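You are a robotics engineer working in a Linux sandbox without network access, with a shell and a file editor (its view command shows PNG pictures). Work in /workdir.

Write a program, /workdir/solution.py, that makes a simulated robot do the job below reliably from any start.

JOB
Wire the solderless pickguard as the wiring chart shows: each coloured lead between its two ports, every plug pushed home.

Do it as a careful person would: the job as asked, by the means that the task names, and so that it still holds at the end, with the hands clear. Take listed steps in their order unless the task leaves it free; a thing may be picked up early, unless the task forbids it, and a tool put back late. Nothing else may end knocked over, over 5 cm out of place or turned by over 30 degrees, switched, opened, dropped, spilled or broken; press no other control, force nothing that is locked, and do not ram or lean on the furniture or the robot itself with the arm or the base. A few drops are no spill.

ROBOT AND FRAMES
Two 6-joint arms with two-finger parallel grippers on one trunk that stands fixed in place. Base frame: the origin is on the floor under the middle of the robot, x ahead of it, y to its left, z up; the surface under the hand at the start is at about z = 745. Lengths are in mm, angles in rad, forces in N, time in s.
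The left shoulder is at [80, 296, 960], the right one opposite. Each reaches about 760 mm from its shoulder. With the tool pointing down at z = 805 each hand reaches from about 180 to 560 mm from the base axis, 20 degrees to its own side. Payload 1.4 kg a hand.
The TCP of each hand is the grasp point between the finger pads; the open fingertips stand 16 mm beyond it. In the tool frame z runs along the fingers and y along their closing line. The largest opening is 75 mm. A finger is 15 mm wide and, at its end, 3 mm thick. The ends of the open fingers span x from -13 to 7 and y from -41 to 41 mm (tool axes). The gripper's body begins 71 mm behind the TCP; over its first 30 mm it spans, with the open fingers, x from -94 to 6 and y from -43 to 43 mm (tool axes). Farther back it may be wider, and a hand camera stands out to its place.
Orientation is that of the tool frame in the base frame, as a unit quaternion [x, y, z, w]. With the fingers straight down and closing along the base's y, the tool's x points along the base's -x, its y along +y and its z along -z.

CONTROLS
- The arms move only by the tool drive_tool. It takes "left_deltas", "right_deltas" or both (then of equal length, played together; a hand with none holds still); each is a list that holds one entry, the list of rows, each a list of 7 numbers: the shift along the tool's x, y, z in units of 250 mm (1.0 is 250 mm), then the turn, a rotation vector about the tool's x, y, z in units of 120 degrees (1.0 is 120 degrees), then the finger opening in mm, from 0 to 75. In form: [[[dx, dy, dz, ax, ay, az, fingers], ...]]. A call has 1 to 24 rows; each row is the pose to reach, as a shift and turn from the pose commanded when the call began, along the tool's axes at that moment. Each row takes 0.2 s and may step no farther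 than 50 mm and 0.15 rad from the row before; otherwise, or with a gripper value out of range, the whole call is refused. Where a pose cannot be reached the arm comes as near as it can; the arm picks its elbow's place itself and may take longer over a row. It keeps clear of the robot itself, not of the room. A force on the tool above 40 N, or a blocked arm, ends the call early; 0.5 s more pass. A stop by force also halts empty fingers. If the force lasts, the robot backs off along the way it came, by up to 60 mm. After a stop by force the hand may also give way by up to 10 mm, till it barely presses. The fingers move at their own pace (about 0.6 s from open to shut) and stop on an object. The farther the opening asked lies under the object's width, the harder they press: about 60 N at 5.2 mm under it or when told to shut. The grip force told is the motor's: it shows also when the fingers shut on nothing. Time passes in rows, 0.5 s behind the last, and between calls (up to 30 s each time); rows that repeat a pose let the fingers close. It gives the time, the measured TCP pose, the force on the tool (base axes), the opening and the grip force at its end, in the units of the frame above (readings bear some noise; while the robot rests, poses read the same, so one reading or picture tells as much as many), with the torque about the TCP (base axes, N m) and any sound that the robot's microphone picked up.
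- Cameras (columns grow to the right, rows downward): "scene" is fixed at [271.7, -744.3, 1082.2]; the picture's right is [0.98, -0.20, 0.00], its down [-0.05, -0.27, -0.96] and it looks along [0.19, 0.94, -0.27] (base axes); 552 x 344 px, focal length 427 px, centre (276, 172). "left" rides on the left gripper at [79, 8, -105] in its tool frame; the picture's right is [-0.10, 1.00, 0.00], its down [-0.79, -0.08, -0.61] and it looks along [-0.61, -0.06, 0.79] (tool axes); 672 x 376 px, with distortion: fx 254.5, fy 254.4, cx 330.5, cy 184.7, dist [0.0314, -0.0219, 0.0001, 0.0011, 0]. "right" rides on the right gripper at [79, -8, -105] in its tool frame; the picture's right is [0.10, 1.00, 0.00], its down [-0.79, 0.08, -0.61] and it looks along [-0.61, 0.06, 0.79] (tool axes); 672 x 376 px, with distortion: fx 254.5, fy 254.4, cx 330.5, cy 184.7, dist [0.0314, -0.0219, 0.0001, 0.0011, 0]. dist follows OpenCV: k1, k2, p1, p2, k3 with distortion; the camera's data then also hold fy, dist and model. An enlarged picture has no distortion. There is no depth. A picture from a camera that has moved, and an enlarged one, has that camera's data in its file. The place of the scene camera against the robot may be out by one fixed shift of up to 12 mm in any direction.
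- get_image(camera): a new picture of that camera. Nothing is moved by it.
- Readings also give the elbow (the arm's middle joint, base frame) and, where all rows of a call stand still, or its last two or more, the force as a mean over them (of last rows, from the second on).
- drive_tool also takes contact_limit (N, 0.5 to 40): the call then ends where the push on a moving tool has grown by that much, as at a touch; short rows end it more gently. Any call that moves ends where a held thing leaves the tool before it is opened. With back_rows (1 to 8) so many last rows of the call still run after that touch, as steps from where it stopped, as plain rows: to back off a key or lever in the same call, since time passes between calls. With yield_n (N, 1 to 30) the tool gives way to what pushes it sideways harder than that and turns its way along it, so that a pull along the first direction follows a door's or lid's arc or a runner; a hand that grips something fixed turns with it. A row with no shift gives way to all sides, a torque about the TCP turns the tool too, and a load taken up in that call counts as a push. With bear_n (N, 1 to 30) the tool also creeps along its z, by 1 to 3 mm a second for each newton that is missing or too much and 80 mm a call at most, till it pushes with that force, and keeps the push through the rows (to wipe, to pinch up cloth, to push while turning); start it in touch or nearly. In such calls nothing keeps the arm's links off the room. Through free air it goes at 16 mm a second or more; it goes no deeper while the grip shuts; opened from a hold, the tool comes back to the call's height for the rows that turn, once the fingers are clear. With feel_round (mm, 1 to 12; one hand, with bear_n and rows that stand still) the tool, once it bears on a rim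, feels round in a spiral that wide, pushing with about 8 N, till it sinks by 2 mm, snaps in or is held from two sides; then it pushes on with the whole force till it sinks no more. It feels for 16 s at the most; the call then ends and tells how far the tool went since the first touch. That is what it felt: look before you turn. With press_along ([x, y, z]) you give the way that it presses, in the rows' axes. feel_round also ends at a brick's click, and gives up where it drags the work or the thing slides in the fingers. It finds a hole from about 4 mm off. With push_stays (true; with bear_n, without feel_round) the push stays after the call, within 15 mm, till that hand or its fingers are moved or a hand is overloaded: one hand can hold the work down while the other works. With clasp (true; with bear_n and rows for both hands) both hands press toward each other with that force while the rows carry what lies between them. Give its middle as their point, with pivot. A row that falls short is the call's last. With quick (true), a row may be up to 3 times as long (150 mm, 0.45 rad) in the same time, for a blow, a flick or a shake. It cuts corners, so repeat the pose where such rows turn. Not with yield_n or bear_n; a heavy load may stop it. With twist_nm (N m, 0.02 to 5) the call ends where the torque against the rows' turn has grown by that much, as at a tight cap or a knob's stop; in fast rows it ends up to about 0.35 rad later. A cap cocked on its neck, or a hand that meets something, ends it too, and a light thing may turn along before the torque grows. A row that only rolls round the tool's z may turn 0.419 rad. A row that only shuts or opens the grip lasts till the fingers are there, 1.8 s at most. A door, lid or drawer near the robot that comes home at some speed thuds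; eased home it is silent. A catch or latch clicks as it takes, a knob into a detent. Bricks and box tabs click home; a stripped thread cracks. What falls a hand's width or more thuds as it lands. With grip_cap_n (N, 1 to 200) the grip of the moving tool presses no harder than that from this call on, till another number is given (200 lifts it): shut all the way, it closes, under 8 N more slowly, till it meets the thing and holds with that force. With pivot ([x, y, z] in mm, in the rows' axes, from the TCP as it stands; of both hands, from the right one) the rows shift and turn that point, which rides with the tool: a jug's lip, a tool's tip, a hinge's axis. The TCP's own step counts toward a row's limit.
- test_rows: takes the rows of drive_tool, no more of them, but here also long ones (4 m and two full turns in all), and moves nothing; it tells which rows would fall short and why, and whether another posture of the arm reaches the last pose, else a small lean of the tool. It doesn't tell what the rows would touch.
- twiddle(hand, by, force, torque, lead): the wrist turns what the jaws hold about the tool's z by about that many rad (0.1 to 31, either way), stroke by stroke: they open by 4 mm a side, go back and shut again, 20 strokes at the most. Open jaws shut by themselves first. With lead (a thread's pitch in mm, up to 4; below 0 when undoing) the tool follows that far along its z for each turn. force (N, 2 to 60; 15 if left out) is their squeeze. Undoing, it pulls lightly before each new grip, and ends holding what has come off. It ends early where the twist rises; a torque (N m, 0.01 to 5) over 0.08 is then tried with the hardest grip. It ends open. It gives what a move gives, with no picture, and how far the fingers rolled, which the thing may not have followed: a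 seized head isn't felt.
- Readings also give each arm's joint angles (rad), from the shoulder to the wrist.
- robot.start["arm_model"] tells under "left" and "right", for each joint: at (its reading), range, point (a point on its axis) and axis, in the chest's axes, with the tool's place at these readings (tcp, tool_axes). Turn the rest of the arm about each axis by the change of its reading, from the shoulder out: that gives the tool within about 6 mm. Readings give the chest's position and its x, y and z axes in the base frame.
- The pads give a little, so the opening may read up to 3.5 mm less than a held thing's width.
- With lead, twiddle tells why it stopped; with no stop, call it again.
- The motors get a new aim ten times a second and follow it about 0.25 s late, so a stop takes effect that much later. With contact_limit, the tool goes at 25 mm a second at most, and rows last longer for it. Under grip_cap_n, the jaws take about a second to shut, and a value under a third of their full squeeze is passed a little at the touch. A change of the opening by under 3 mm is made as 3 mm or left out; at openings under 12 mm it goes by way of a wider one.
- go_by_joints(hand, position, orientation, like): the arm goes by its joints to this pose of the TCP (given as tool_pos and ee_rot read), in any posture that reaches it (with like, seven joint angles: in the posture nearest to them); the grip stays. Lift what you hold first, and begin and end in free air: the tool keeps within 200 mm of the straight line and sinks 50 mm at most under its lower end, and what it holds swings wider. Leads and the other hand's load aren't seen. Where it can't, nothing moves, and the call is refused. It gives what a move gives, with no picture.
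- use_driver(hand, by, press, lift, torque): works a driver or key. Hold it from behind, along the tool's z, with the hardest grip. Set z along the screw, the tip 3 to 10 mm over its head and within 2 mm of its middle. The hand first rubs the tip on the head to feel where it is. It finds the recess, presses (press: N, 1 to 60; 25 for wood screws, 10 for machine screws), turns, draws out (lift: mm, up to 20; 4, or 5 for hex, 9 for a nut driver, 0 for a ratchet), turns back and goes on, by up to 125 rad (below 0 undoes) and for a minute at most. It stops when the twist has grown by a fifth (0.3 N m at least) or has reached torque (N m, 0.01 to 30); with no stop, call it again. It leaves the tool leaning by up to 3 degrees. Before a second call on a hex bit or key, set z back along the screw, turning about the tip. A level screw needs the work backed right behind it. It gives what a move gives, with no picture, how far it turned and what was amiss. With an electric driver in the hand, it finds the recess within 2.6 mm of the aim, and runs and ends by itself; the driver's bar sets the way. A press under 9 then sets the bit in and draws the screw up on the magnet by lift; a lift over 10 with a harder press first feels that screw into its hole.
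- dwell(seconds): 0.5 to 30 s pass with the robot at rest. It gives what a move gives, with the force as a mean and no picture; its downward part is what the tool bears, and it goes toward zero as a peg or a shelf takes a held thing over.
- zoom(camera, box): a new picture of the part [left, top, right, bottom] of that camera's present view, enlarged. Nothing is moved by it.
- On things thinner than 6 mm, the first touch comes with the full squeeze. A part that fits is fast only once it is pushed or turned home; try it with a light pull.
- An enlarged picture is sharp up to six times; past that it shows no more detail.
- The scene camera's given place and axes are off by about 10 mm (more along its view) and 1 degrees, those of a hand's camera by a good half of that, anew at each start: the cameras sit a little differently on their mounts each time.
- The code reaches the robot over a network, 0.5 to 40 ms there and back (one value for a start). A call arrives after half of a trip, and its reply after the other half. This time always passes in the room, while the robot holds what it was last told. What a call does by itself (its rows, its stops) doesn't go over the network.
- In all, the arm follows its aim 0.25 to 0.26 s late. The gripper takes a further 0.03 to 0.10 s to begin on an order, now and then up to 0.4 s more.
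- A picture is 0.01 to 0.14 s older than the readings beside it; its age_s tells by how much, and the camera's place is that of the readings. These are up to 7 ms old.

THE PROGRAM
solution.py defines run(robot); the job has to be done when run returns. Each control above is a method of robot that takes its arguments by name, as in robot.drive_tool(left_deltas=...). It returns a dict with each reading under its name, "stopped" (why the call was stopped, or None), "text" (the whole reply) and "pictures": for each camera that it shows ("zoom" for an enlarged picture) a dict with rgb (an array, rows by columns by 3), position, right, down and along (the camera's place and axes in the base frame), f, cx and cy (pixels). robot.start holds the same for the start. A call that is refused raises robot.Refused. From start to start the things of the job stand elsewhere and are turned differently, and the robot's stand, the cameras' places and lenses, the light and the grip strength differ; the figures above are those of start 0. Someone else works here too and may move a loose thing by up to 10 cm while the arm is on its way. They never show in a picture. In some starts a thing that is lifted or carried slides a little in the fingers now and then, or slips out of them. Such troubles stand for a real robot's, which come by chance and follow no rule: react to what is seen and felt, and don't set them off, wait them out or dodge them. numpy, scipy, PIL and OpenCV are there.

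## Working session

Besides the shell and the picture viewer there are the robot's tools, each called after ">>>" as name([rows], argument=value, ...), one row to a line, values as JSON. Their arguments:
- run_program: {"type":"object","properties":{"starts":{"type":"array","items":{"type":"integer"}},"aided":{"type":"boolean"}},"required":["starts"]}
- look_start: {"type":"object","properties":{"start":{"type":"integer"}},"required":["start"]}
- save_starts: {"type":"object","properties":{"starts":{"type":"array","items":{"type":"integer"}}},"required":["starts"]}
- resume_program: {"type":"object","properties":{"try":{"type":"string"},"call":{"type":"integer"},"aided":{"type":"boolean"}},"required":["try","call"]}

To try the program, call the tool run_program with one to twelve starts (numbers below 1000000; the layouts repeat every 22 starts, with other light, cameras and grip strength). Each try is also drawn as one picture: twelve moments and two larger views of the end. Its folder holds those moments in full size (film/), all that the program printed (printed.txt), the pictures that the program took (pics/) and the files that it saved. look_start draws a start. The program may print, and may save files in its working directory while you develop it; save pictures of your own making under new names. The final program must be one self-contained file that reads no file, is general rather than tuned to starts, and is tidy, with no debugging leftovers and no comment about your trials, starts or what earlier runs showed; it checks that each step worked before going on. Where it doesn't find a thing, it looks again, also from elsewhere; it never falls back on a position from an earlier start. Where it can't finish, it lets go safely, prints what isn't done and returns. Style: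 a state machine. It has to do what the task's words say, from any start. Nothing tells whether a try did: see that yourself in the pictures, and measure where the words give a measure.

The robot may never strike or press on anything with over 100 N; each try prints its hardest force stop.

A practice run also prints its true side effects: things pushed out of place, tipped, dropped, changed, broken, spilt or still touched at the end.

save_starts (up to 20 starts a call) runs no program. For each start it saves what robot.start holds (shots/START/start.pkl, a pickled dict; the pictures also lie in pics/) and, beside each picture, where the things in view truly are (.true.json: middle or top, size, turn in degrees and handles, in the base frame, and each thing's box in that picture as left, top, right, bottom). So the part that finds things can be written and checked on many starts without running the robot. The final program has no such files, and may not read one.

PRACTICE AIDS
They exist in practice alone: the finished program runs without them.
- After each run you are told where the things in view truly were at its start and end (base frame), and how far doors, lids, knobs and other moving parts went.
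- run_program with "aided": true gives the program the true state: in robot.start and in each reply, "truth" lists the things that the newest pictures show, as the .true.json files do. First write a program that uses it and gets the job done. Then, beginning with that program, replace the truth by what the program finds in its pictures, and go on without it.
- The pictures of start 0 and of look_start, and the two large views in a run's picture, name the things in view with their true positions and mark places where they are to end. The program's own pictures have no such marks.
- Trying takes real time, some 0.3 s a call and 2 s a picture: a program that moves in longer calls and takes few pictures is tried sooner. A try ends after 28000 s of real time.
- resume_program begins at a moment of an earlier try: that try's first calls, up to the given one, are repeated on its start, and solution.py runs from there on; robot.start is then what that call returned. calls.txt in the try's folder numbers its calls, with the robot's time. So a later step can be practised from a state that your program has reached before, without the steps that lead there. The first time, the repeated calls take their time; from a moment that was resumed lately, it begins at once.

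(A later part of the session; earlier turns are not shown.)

View /workdir/tmp/m.png

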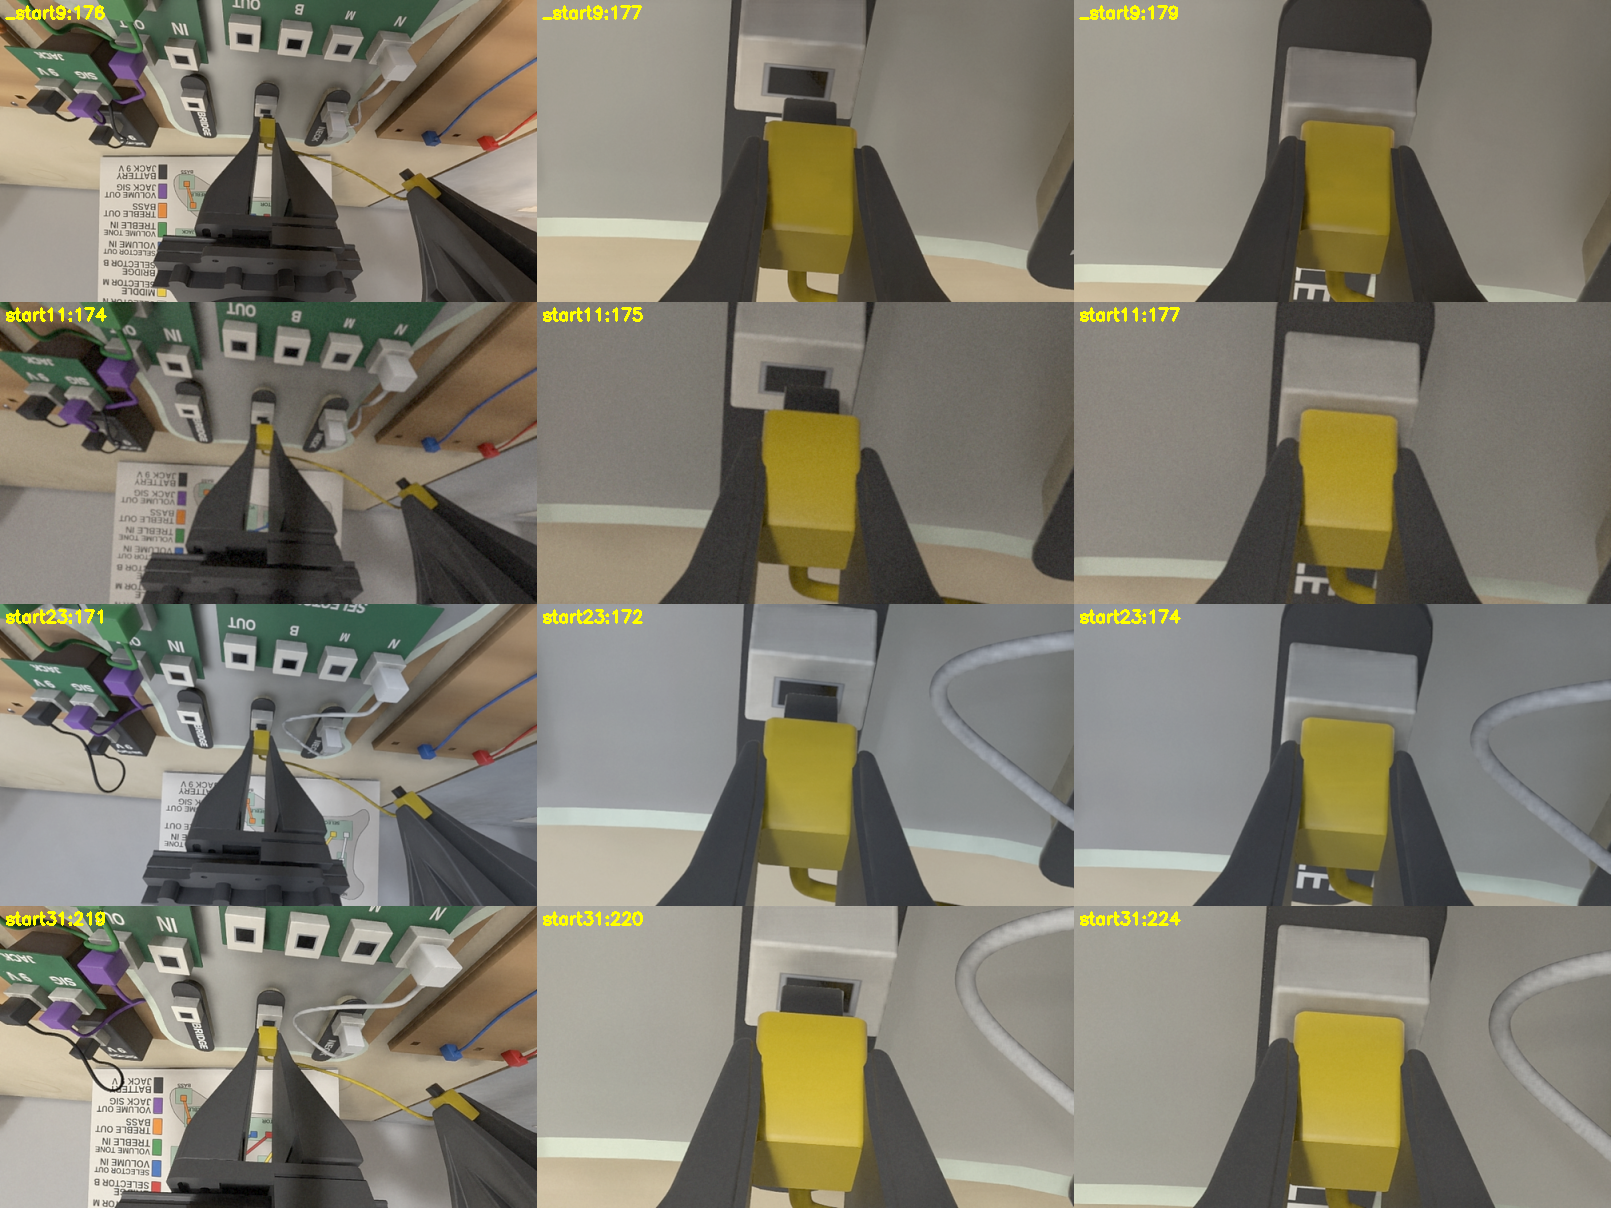

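```bash
cd /workdir; ls; ls dev tmp; wc -l dev/*.py; cat dev/head.txt; cat dev/geo.py dev/model.py
```

```text
dev
old
pics
runs
shots
solution.py
start0
tmp
dev:
__pycache__
bench.py
dbg.py
devlog.py
geo.py
hand.py
head.txt
machine.py
model.py
pair.py
plan.py
plugs.py
skills.py
vision.py
xp.py

tmp:
a.png
ar.py
ar2.py
ar3.pkl
ar3.py
ar4.py
ar5.py
b.png
build.py
ch.py
col.py
col2.py
d0.png
d01.png
d02.png
d1.png
d2.png
fb.py
hg.py
hi.py
holds.pkl
holds.py
hp.py
hp2.py
hp3.py
ik.py
ik2.py
ik3.py
ik4.py
ik5.py
ik6.py
ik7.py
ik8.py
lg.py
lint.py
lp.py
lu.py
m.png
m_left0.png
m_left1.png
m_right0.png
m_right1.png
m_scene0.png
m_scene1.png
mo.py
mont.py
neg.py
o.png
o786.png
oor.py
ov.py
pf.py
pl.py
pl2.py
port_010.png
port_027.png
port_052.png
port_056.png
q.py
rg.py
rp.py
s.sh
sim.py
sol.py
sol_seq.py
st.py
startcams.pkl
t1.py
t2.py
t3.py
tr.py
wk.py
z.py
   124 dev/bench.py
    18 dev/dbg.py
    77 dev/devlog.py
   131 dev/geo.py
   250 dev/hand.py
   274 dev/machine.py
   192 dev/model.py
   189 dev/pair.py
   131 dev/plan.py
   164 dev/plugs.py
   221 dev/skills.py
   151 dev/vision.py
    64 dev/xp.py
  1986 total
"""Wire the solderless pickguard as its chart shows.

The hand cameras find the board, and fix each hand's true pose against it. One hand draws a plug
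from the rack and lifts the lead; the other catches the hanging plug. Both plugs are then lined up
by sight and pushed home, one after the other. At the end every plug is looked at once more.
"""
import heapq
import re
from collections import Counter
from contextlib import contextmanager
from enum import Enum
from functools import lru_cache, partial
from itertools import product

import cv2
import numpy as np
from numpy.lib.stride_tricks import sliding_window_view
from scipy.optimize import linear_sum_assignment
from scipy.spatial.distance import cdist
from scipy.spatial.transform import Rotation as Rot

# ---------------------------------------------------------------------------
# Frames
# ---------------------------------------------------------------------------

DEGREE = np.pi / 180


def frame(R=None, p=(0, 0, 0)):
    T = np.eye(4)
    if R is not None:
        T[:3, :3] = R
    T[:3, 3] = p
    return T


def shift(x, y, z):
    return frame(p=(x, y, z))


def turn(axis, degrees):
    return frame(Rot.from_euler(axis, degrees, degrees=True).as_matrix())


def about(point, T):
    """The same motion, about another point than the origin."""
    return shift(*point) @ T @ shift(*-point)


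def inv(T):
    return frame(T[:3, :3].T, -T[:3, :3].T @ T[:3, 3])


def apply(T, points):
    return np.asarray(points, float) @ T[:3, :3].T + T[:3, 3]


def twist(x):
    """The frame of a shift x[:3] and a rotation vector x[3:]."""
    return frame(Rot.from_rotvec(x[3:]).as_matrix(), x[:3])


def untwist(T):
    return np.r_[T[:3, 3], Rot.from_matrix(T[:3, :3]).as_rotvec()]


def blend(A, B, s):
    return A @ twist(untwist(inv(A) @ B) * s)


def unit(v):
    return v / np.maximum(np.linalg.norm(v, axis=-1, keepdims=True), 1e-9)


def angle(A, B):
    return float(np.degrees(np.linalg.norm(untwist(inv(A) @ B)[3:])))


class Chain:
    """The six moving joints of one arm, in the base frame."""

    def __init__(self, model, reading):
        chest = frame(np.array(reading["chest axes"]).T, reading["chest position"])
        self.used = [i for i, (lo, hi) in enumerate(model["range"]) if hi > lo]
        self.at = np.array(model["at"])[self.used]
        self.low, self.high = np.array(model["range"])[self.used].T
        self.points = apply(chest, np.array(model["point"])[self.used])
        self.axes = unit(np.array(model["axis"])[self.used] @ chest[:3, :3].T)
        tool = Rot.from_matrix(np.array(model["tool_axes"]).T).as_matrix()
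        self.tool = chest @ frame(tool, model["tcp"])
        self.cross = [np.cross(np.eye(3), a) for a in self.axes]

    def links(self, q):
        """The tool's frame, and a point and the direction of each joint's axis."""
        T, points, axes = np.eye(4), [], []
        for point, axis, K, a in zip(self.points, self.axes, self.cross, q - self.at):
            points.append(apply(T, point))
            axes.append(T[:3, :3] @ axis)
            R = np.eye(3) + np.sin(a) * K + (1 - np.cos(a)) * K @ K
            T = T @ frame(R, point - R @ point)
        return T @ self.tool, np.array(points), np.array(axes)

    def forward(self, q):
        """The tool's frame, and its Jacobian in base axes."""
        T, points, axes = self.links(q)
        return T, np.vstack([np.cross(axes, T[:3, 3] - points).T, axes.T])

    def inverse(self, goal, q):
        """The joint angles, starting from q, that come nearest to a tool frame, and whether they reach it."""
        scale = np.array([1, 1, 1, 200, 200, 200])
        for _ in range(25):
            T, J = self.forward(q)
            miss = np.r_[goal[:3, 3] - T[:3, 3], Rot.from_matrix(goal[:3, :3] @ T[:3, :3].T).as_rotvec()] * scale
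            if np.linalg.norm(miss) < 0.005:
                return q, True
            J = J * scale[:, None]
            step = np.linalg.solve(J.T @ J + 4 * np.eye(6), J.T @ miss)
            q = np.clip(q + step * min(1, 0.4 / np.abs(step).max()), self.low, self.high)
        return q, False

    def room(self, goal, q):
        """How far the joints are from their ends, and the elbow from straight, in rad; negative if out of reach."""
        q, reached = self.inverse(goal, q)
        return min(*(q - self.low), *(self.high - q), q[2] - 0.45) if reached else -1.0

    def faults(self, q):
        """How the usual faults of a soft arm shift and turn the tool, in its own axes: one column each."""
        T, points, axes = self.links(q)
        masses = [(1.2, (points[1] + points[2]) / 2, 2), (1.2, (points[2] + points[3]) / 2, 3),
                  (0.5, points[3], 4), (1.0, apply(T, (-44, 0, -110)), 6)]
        torque = sum(kg * (np.cross(at - points, (0, 0, -0.00981)) * axes).sum(1) * (np.arange(6) < carriers)
                     for kg, at, carriers in masses)
        to_tool = np.kron(np.eye(2), T[:3, :3].T)
        J = to_tool @ np.vstack([np.cross(axes, T[:3, 3] - points).T, axes.T]) * DEGREE
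        stand = to_tool @ np.block([[np.eye(3), -np.cross(np.eye(3), T[:3, 3] - (420, 0, 780))], [np.zeros((3, 3)), np.eye(3)]])
        return np.hstack([J * 1.5, J * torque * (0, 0.15, 0.25, 0.7, 1, 1), J * (q - self.at) * 0.3,
                          stand * (12, 12, 12, DEGREE, DEGREE, 3 * DEGREE), np.diag([4, 4, 4, DEGREE, DEGREE, DEGREE])])
from geo import *

# ---------------------------------------------------------------------------
# The parts, in mm. The board's frame has its origin on the bench top, midway
# between the two racks, with x along the racked leads and z up.
# ---------------------------------------------------------------------------

PORTS = {
    "SELECTOR N": (-37, 99), "SELECTOR M": (-37, 71), "SELECTOR B": (-37, 43), "SELECTOR OUT": (-37, 15),
    "NECK": (20, 90), "MIDDLE": (20, 32), "BRIDGE": (20, -26),
    "VOLUME IN": (-20, -24), "VOLUME OUT": (-20, -52), "VOLUME TONE": (-53, -38),
    "TREBLE IN": (-57, -81), "TREBLE OUT": (-57, -109), "BASS": (-101, -123),
    "JACK SIG": (22, -106), "JACK 9V": (22, -134), "BATTERY": (64, -120),
}
CHART = {
    "white": ("NECK", "SELECTOR N"), "yellow": ("MIDDLE", "SELECTOR M"), "red": ("BRIDGE", "SELECTOR B"),
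    "blue": ("SELECTOR OUT", "VOLUME IN"), "green": ("VOLUME TONE", "TREBLE IN"), "orange": ("TREBLE OUT", "BASS"),
    "purple": ("VOLUME OUT", "JACK SIG"), "black": ("BATTERY", "JACK 9V"),
}
COLOURS = {
    "white": (0.93, 0.93, 0.97), "yellow": (0.99, 0.82, 0.19), "red": (0.69, 0.19, 0.17), "blue": (0.22, 0.36, 0.68),
    "green": (0.26, 0.47, 0.25), "orange": (0.93, 0.49, 0.17), "purple": (0.43, 0.26, 0.53),
    "black": (0.22, 0.18, 0.17), "wood": (0.74, 0.57, 0.41),
}
CIRCUIT_BOARDS = [(-68, -26, 2, 112), (-79, -11, -65, -11), (-86, -46, -121, -69), (-120, -90, -140, -106),
                  (-9, 33, -147, -93)]
RACK_ROWS, RACK_ENDS = (205, 243, 281, 319, -205, -243, -281, -319), (-80, 80)
PORT_TOP, DECK, RACK_TOP, BASE_TOP = 57.1, 46.65, 14.0, 10.0
RACK_HOLES = {f"rack {x:+d} {y:+d}": (x, y) for y in RACK_ROWS for x in RACK_ENDS}
HOLES = {**{name: np.array([*xy, PORT_TOP]) for name, xy in PORTS.items()},
         **{name: np.array([*xy, RACK_TOP]) for name, xy in RACK_HOLES.items()}}

# A plug's frame lies under its body, with x toward the cord and the nose down.
NOSE, BODY, CORD = 7.0, 17.0, 147.5
BOOT, MIDDLE = np.array([7.5, 0.0, 12.0]), np.array([0.0, 0.0, 8.5])

DARK, LIGHT, ANY = (0.33, 0.33, 0.33), (-0.33, -0.33, -0.33), (0.0, 0.0, 0.0)
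GREEN, WHITE, WOOD = (1.0, -0.4, 0.0), (-0.7, 0.3, -0.3), (-0.6, 0.0, 1.2)
UP = np.array([0.0, 0.0, 1.0])


class Edges:
    """Points along edges. One shows where the eye is before its face `front` and behind its face `back`.

    `out` points away from the part, `round` is the edge's radius, and `colour` weighs the change of
    red, green and blue on the way out.
    """

    FIELDS = ("point", "along", "out", "front", "back", "round", "colour")

    def __init__(self, *arrays):
        for name, array in zip(self.FIELDS, arrays):
            setattr(self, name, np.asarray(array, float))

    def __len__(self):
        return len(self.point)

    def __getitem__(self, which):
        return Edges(*(getattr(self, name)[which] for name in self.FIELDS))

    @classmethod
    def join(cls, parts):
        return cls(*(np.concatenate([getattr(part, name) for part in parts]) for name in cls.FIELDS))

    @classmethod
    def line(cls, a, b, out, colour, step, front=None, back=None, radius=0.0):
        a, b = np.array(a, float), np.array(b, float)
        n = max(1, round(np.linalg.norm(b - a) / step))
        points = a + (np.arange(n)[:, None] + 0.5) / n * (b - a)
        same = (unit(b - a), out, np.zeros(3) if front is None else front, np.zeros(3) if back is None else back)
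        return cls(points, *(np.tile(v, (n, 1)) for v in same), np.full(n, radius), np.tile(colour, (n, 1)))

    @classmethod
    def rim(cls, x0, x1, y0, y1, z, colour, step, margin, side=0):
        """A level rectangle: all of it (side 0), or where its walls are hidden (1) or seen (-1)."""
        parts = []
        for a, b, out in (((x0, y0 + margin), (x0, y1 - margin), (-1, 0, 0)), ((x1, y0 + margin), (x1, y1 - margin), (1, 0, 0)),
                          ((x0 + margin, y0), (x1 - margin, y0), (0, -1, 0)), ((x0 + margin, y1), (x1 - margin, y1), (0, 1, 0))):
            parts.append(cls.line((*a, z), (*b, z), out, colour, step, UP, side * np.array(out)))
        return cls.join(parts)

    @classmethod
    def box(cls, bounds, colour, step, radius=0.0, margin=0.7):
        """The outline of a box, from whichever side it is seen."""
        ends = np.reshape(bounds, (3, 2)) + [radius, -radius]
        parts = []
        for k in range(3):
            i, j = (k + 1) % 3, (k + 2) % 3
            for si, sj in ((0, 0), (0, 1), (1, 0), (1, 1)):
                a, b = np.zeros(3), np.zeros(3)
                a[[i, j, k]] = ends[i, si], ends[j, sj], ends[k, 0] + margin
                b[[i, j, k]] = ends[i, si], ends[j, sj], ends[k, 1] - margin
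                m, n = np.eye(3)[i] * (2 * si - 1), np.eye(3)[j] * (2 * sj - 1)
                if b[k] > a[k]:
                    parts += [cls.line(a, b, m + n, colour, step, f, g, radius) for f, g in ((m, n), (n, m))]
        return cls.join(parts)

    def moved(self, T):
        R = T[:3, :3].T
        return Edges(apply(T, self.point), self.along @ R, self.out @ R, self.front @ R, self.back @ R,
                     self.round, self.colour)

    def seen_from(self, eye):
        view = eye - self.point
        return self[((self.front * view).sum(1) >= 0) & ((self.back * view).sum(1) <= 0)]


def behind(points, eye, boxes, gap=1.5):
    """Which points have one of the boxes (rows of x0, x1, y0, y1, z0, z1) between them and the eye."""
    ray = eye - points + 1e-6
    start = (points + unit(ray) * gap)[:, None]
    t0, t1 = (boxes[:, 0::2] - start) / ray[:, None], (boxes[:, 1::2] - start) / ray[:, None]
    return (np.maximum(t0, t1).min(2) > np.maximum(np.minimum(t0, t1).max(2), 0)).any(1)


def board_model():
    """The edges of the fixed parts, and the boxes that may hide them."""
    edges, boxes = [], []
    for x, y in PORTS.values():
        boxes.append((x - 7.35, x + 7.35, y - 8.35, y + 8.35, DECK - 0.6, PORT_TOP))
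        edges.append(Edges.box(boxes[-1], WHITE, 2.2, 0.6))
        edges.append(Edges.rim(x - 2.7, x + 2.7, y - 4.03, y + 4.03, PORT_TOP + 0.2, DARK, 0.9, 0.7))
    for x, y in RACK_HOLES.values():
        edges.append(Edges.rim(x - 3.25, x + 3.25, y - 4.75, y + 4.75, RACK_TOP, DARK, 1.2, 1.0))
    for outline in CIRCUIT_BOARDS:
        boxes.append((*outline, DECK - 1.6, DECK))
        edges.append(Edges.box(boxes[-1], GREEN, 3.5, margin=1.5))
    for name in ("NECK", "MIDDLE", "BRIDGE"):
        y = PORTS[name][1]
        boxes.append((5, 79, y - 9, y + 9, DECK - 12, DECK))
        for s, x in ((-1, 10.8), (1, 73.2)):
            edges.append(Edges.line((11, y + 10 * s, DECK), (73, y + 10 * s, DECK), (0, s, 0), DARK, 4, UP, (0, s, 0)))
            for a in np.linspace(-1.3, 1.3, 8):
                out = np.array([s * np.cos(a), np.sin(a), 0])
                mid, half = (x, y, DECK) + 10 * out, np.cross(UP, out)
                edges.append(Edges.line(mid - half, mid + half, out, DARK, 4, UP, out))
    boxes.append((52, 117, -137, -103, BASE_TOP, DECK))
    edges.append(Edges.box(boxes[-1], DARK, 4, 1.0))
    for outline, top in (((-130, 122, -160, 160), BASE_TOP), ((-100, 100, 188, 336), RACK_TOP),
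                         ((-100, 100, -336, -188), RACK_TOP)):
        boxes.append((*outline, 0, top))
        edges += [Edges.rim(*outline, top, WOOD, 4, 3, 1), Edges.rim(*outline, top, LIGHT, 4, 3, -1)]
    boxes += [(-75, 92, -68, 118, 31, 34), (-5, 29, -137, -103, BASE_TOP, DECK - 2)]
    return Edges.join(edges), np.array(boxes, float)


def finger_edges(opening):
    """The outline of the fingertips as the hand's camera sees it, in the tool's frame."""
    parts = []
    for s in (-1, 1):
        y = s * opening / 2
        parts += [Edges.line((5, y, 16), (-4, y, 16), (0, -s, 0), DARK, 0.8),
                  Edges.line((-7, y + s * 0.1, 14), (-25, y + s * 0.1, -5), (0, -s, 0), DARK, 2),
                  Edges.line((6, y + s * 3.45, 13), (6, y + s * 7.1, -8), (0, s, 0), DARK, 1.2),
                  Edges.line((6.5, y + s * 0.7, 15.5), (6.5, y + s * 2.3, 15.5), (1, 0, 1), DARK, 0.25)]
    return Edges.join(parts)


def hand_hulls(opening):
    """Corner points of the two fingers and of the gripper's body, in the tool's frame."""
    finger = np.array([(7, 0, 16), (7, 3.5, 16), (-6, 0, 16), (-6, 3.5, 16), (7, 0, -55), (7, 21, -55),
                       (-75, 0, -55), (-75, 21, -55)]) + (0, opening / 2, 0)
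    body = [(x, y, z) for x in (-94, 7) for y in (-60, 60) for z in (-52, -100)]
    return [finger, finger * (1, -1, 1), np.array(body, float)]


def hand_points(opening):
    """Points all over a gripper and its camera, in the tool's frame."""
    fingers = [(x, side * (opening / 2 + y), 16 - back) for back in range(0, 71, 14) for side in (-1, 1)
               for x in np.linspace(7, -6 - back, 2 + back // 14) for y in (0, 3.5 + back / 4)]
    boxes = np.mgrid[-94:9:17, -51:52:17, -200:-55:18], np.mgrid[24:100:18, -34:35:17, -135:-80:18]
    return np.vstack([fingers, *(box.reshape(3, -1).T for box in boxes)])


PLUG_BODY = Edges.join([Edges.box((-5, 5, -6, 6, 0, BODY - 0.2), ANY, 0.45, 1.0, 0.2),
                        Edges.rim(-4.45, 4.45, -5.45, 5.45, BODY, ANY, 0.45, 0.6, -1)])
PLUG_NOSE = Edges.box((-2, 2, -3.5, 3.5, -NOSE, 0), ANY, 0.25, 0.4, 0.3)


def standing_plug(eye):
    """The edges that show of a plug whose nose is in a hole."""
    return PLUG_BODY.seen_from(eye)


def loose_plug(eye):
    """The edges that show of a free plug with the first piece of its cord."""
    side = unit(np.cross((1, 0, 0), eye - BOOT))
    cord = [Edges.line(BOOT + (a, 0, 0), BOOT + (b, 0, 0), s * side, ANY, 0.5, radius=radius)
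            for s in (-1, 1) for a, b, radius in ((-2, 0, 1.75), (2, 9, 1.1))]
    edges = Edges.join([PLUG_NOSE.seen_from(eye), *cord])
    hidden = behind(edges.point + unit(edges.out) * edges.round[:, None], eye, np.array([(-4.8, 4.8, -5.8, 5.8, 0, BODY)]), 0.1)
    return Edges.join([standing_plug(eye), edges[~hidden]])
```

```bash
cd /workdir; cat dev/vision.py
```

```text
from model import *

# ---------------------------------------------------------------------------
# Pictures, and fitting known edges to them
# ---------------------------------------------------------------------------


class Shot:
    """One picture, free of distortion. `read` is the camera's frame by the robot's readings."""

    def __init__(self, picture):
        self.rgb = np.ascontiguousarray(picture["rgb"])
        self.f = float(picture["f"])
        self.centre = np.array([picture["cx"], picture["cy"]]) - 0.5
        if picture.get("dist") is not None:
            K = np.array([[self.f, 0, self.centre[0]], [0, self.f, self.centre[1]], [0, 0, 1]])
            self.rgb = cv2.undistort(self.rgb, K, np.array(picture["dist"], float))
        axes = np.array([picture["right"], picture["down"], picture["along"]]).T
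        self.read = frame(Rot.from_matrix(axes).as_matrix(), picture["position"])
        self.height, self.width = self.rgb.shape[:2]
        self.smooth = cv2.GaussianBlur(self.rgb.astype(np.float32), (0, 0), 0.7)
        self.covered = np.zeros((self.height, self.width), np.uint8)
        self.known_slopes = {}

    def slopes(self, step):
        """The change of colour along the columns and the rows, over about so many pixels."""
        if step not in self.known_slopes:
            image = cv2.GaussianBlur(self.smooth, (0, 0), 0.7 * step)
            self.known_slopes[step] = [cv2.Sobel(image, -1, *d) * float(0.5 + 0.5 * step) for d in ((1, 0), (0, 1))]
        return self.known_slopes[step]

    def project(self, points):
        """Pixels of points given in the camera's frame."""
        return points[..., :2] / np.maximum(points[..., 2:], 1.0) * self.f + self.centre

    def inside(self, pixels, border=3):
        return ((pixels >= border) & (pixels < (self.width - 1 - border, self.height - 1 - border))).all(-1)

    def silhouette(self, hulls, grow=0.0):
        """The mask of convex bodies, each given by its corners in the camera's frame."""
        mask = np.zeros_like(self.covered)
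        for hull in hulls:
            corners = cv2.convexHull(np.round(self.project(hull) * 8).clip(-2e5, 2e5).astype(np.int32))
            cv2.fillConvexPoly(mask, corners, 1, shift=3)
            if grow >= 1:
                cv2.polylines(mask, [corners], True, 1, int(2 * grow), shift=3)
        return mask

    def sample(self, image, pixels):
        pixels = np.asarray(pixels, np.float32)
        return cv2.remap(image, pixels[..., 0], pixels[..., 1], cv2.INTER_LINEAR, borderMode=cv2.BORDER_REPLICATE)


class Trace:
    """Edges as they should lie in a picture whose camera has the given frame among them."""

    def __init__(self, shot, edges, camera):
        edges = edges.moved(inv(camera))
        pixels = shot.project(edges.point)
        keep = (edges.point[:, 2] > 20) & shot.inside(pixels)
        at = np.round(pixels[keep]).astype(int)
        keep[keep] = shot.covered[at[:, 1], at[:, 0]] == 0
        self.shot, self.edges, pixels = shot, edges[keep], pixels[keep]
        point = self.edges.point
        along = unit(shot.project(point + 0.1 * self.edges.along) - pixels)
        normal = along[:, ::-1] * (1, -1)
        outward = ((shot.project(point + 0.1 * self.edges.out) - pixels) * normal).sum(1, keepdims=True)
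        self.normal = normal * np.where(outward < 0, -1, 1)
        scale = shot.f / point[:, 2:]
        self.pixels = pixels + self.normal * self.edges.round[:, None] * scale
        pull = np.c_[self.normal, -(self.normal * point[:, :2]).sum(1) / point[:, 2]] * scale
        self.slope = np.c_[-pull, np.cross(pull, point)]

    def __len__(self):
        return len(self.pixels)

    def search(self, reach):
        """How far out the picture's edge lies at each point, in pixels, and how clear it is (0 to 1)."""
        steps = np.arange(-reach - 1, reach + 1.01, 0.5)
        across = self.pixels[:, None] + self.normal[:, None] * steps[:, None]
        side = self.normal[:, None, ::-1] * (1, -1)
        profile = sum(self.shot.sample(self.shot.smooth, across + k * side) for k in (-1, 0, 1)) / 3
        change = profile[:, 2:] - profile[:, :-2]
        colour = self.edges.colour[:, None]
        score = np.where(colour.any(2), (change * colour).sum(2), np.linalg.norm(change, axis=2) / 1.7)
        steps, rows = steps[1:-1], np.arange(len(self))
        best = (score * np.exp(-0.5 * (steps / reach) ** 2))[:, 1:-1].argmax(1) + 1
        for _ in range(2):
            best = np.clip(best + (score[rows, best + 1] > score[rows, best]) * 1
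                           - (score[rows, best - 1] > score[rows, best]), 1, len(steps) - 2)
        a, b, c = (score[rows, best + k] for k in (-1, 0, 1))
        peak = (b >= a) & (b >= c)
        offset = steps[best] + peak * 0.25 * (a - c) / np.minimum(a - 2 * b + c, -1e-6)
        return offset, peak * np.clip((b - 2.5) / 10, 0, 1)

    def match(self, reach, step):
        """How well the edges can be laid on the picture's by a shift of up to `reach` pixels, and that shift."""
        gx, gy = self.shot.slopes(step)
        some = slice(None, None, len(self) // 400 + 1)
        shifts = np.mgrid[-reach:reach + 0.1:step, -reach:reach + 0.1:step].reshape(2, -1).T
        at = self.pixels[some] + shifts[:, None]
        normal, colour = self.normal[some].astype(np.float32), self.edges.colour[some].astype(np.float32)
        change = self.shot.sample(gx, at) * normal[:, :1] + self.shot.sample(gy, at) * normal[:, 1:]
        score = np.where(colour.any(1), (change * colour).sum(2), np.linalg.norm(change, axis=2) / 1.7)
        score = np.tanh(score / 60).mean(1)
        return score.max(), shifts[score.argmax()]

    def best_shift(self, reach):
        return self.match(reach, max(1.0, reach / 14))[1]


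def doubt(pivot, mm, degrees):
    """The information of a camera frame that is known to `mm` at the frame `pivot` and to `degrees` about it."""
    back = inv(pivot)
    R, p = back[:3, :3], back[:3, 3]
    A = np.block([[R, np.cross(np.eye(3), p) @ R], [np.zeros((3, 3)), R]])
    sigma = np.r_[np.broadcast_to(mm, 3), np.radians(np.broadcast_to(degrees, 3))]
    return A.T @ (A / sigma[:, None] ** 2)


class Fit:
    """The camera frame that lays edges(eye) on the pictures, near a prior frame with the given information."""

    def __init__(self, shots, edges, prior, information, reaches, start=None):
        self.camera = prior if start is None else start
        self.good, self.count = 0.0, 0
        for reach in reaches:
            visible = edges(self.camera[:3, 3])
            traces = [t for t in (Trace(shot, visible, self.camera) for shot in shots) if len(t)]
            if not traces:
                break
            offset, clear = np.hstack([trace.search(reach) for trace in traces])
            slope = np.vstack([trace.slope for trace in traces])
            pull = information @ untwist(inv(self.camera) @ prior)
            step = np.zeros(6)
            for width in (1.0, 0.7, 0.5, 0.4, 0.33, 0.33):
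                miss = offset - slope @ step
                weight = clear / (1 + (miss / (width * reach)) ** 2) ** 2
                step = np.linalg.solve((slope.T * weight) @ slope + information, (slope.T * weight) @ offset + pull)
            self.camera = self.camera @ twist(step)
            self.good, self.count = float(((clear > 0.1) & (np.abs(miss) < 0.9)).sum()), len(miss)
            self.traces, self.miss, self.clear = traces, miss, clear  # DEV

    @property
    def share(self):
        return self.good / max(self.count, 1)


def slid(camera, shot, pixels, depth):
    """The camera frame, moved so that things at that depth shift by so many pixels."""
    return camera @ shift(*(-np.asarray(pixels) * depth / shot.f), 0)
```

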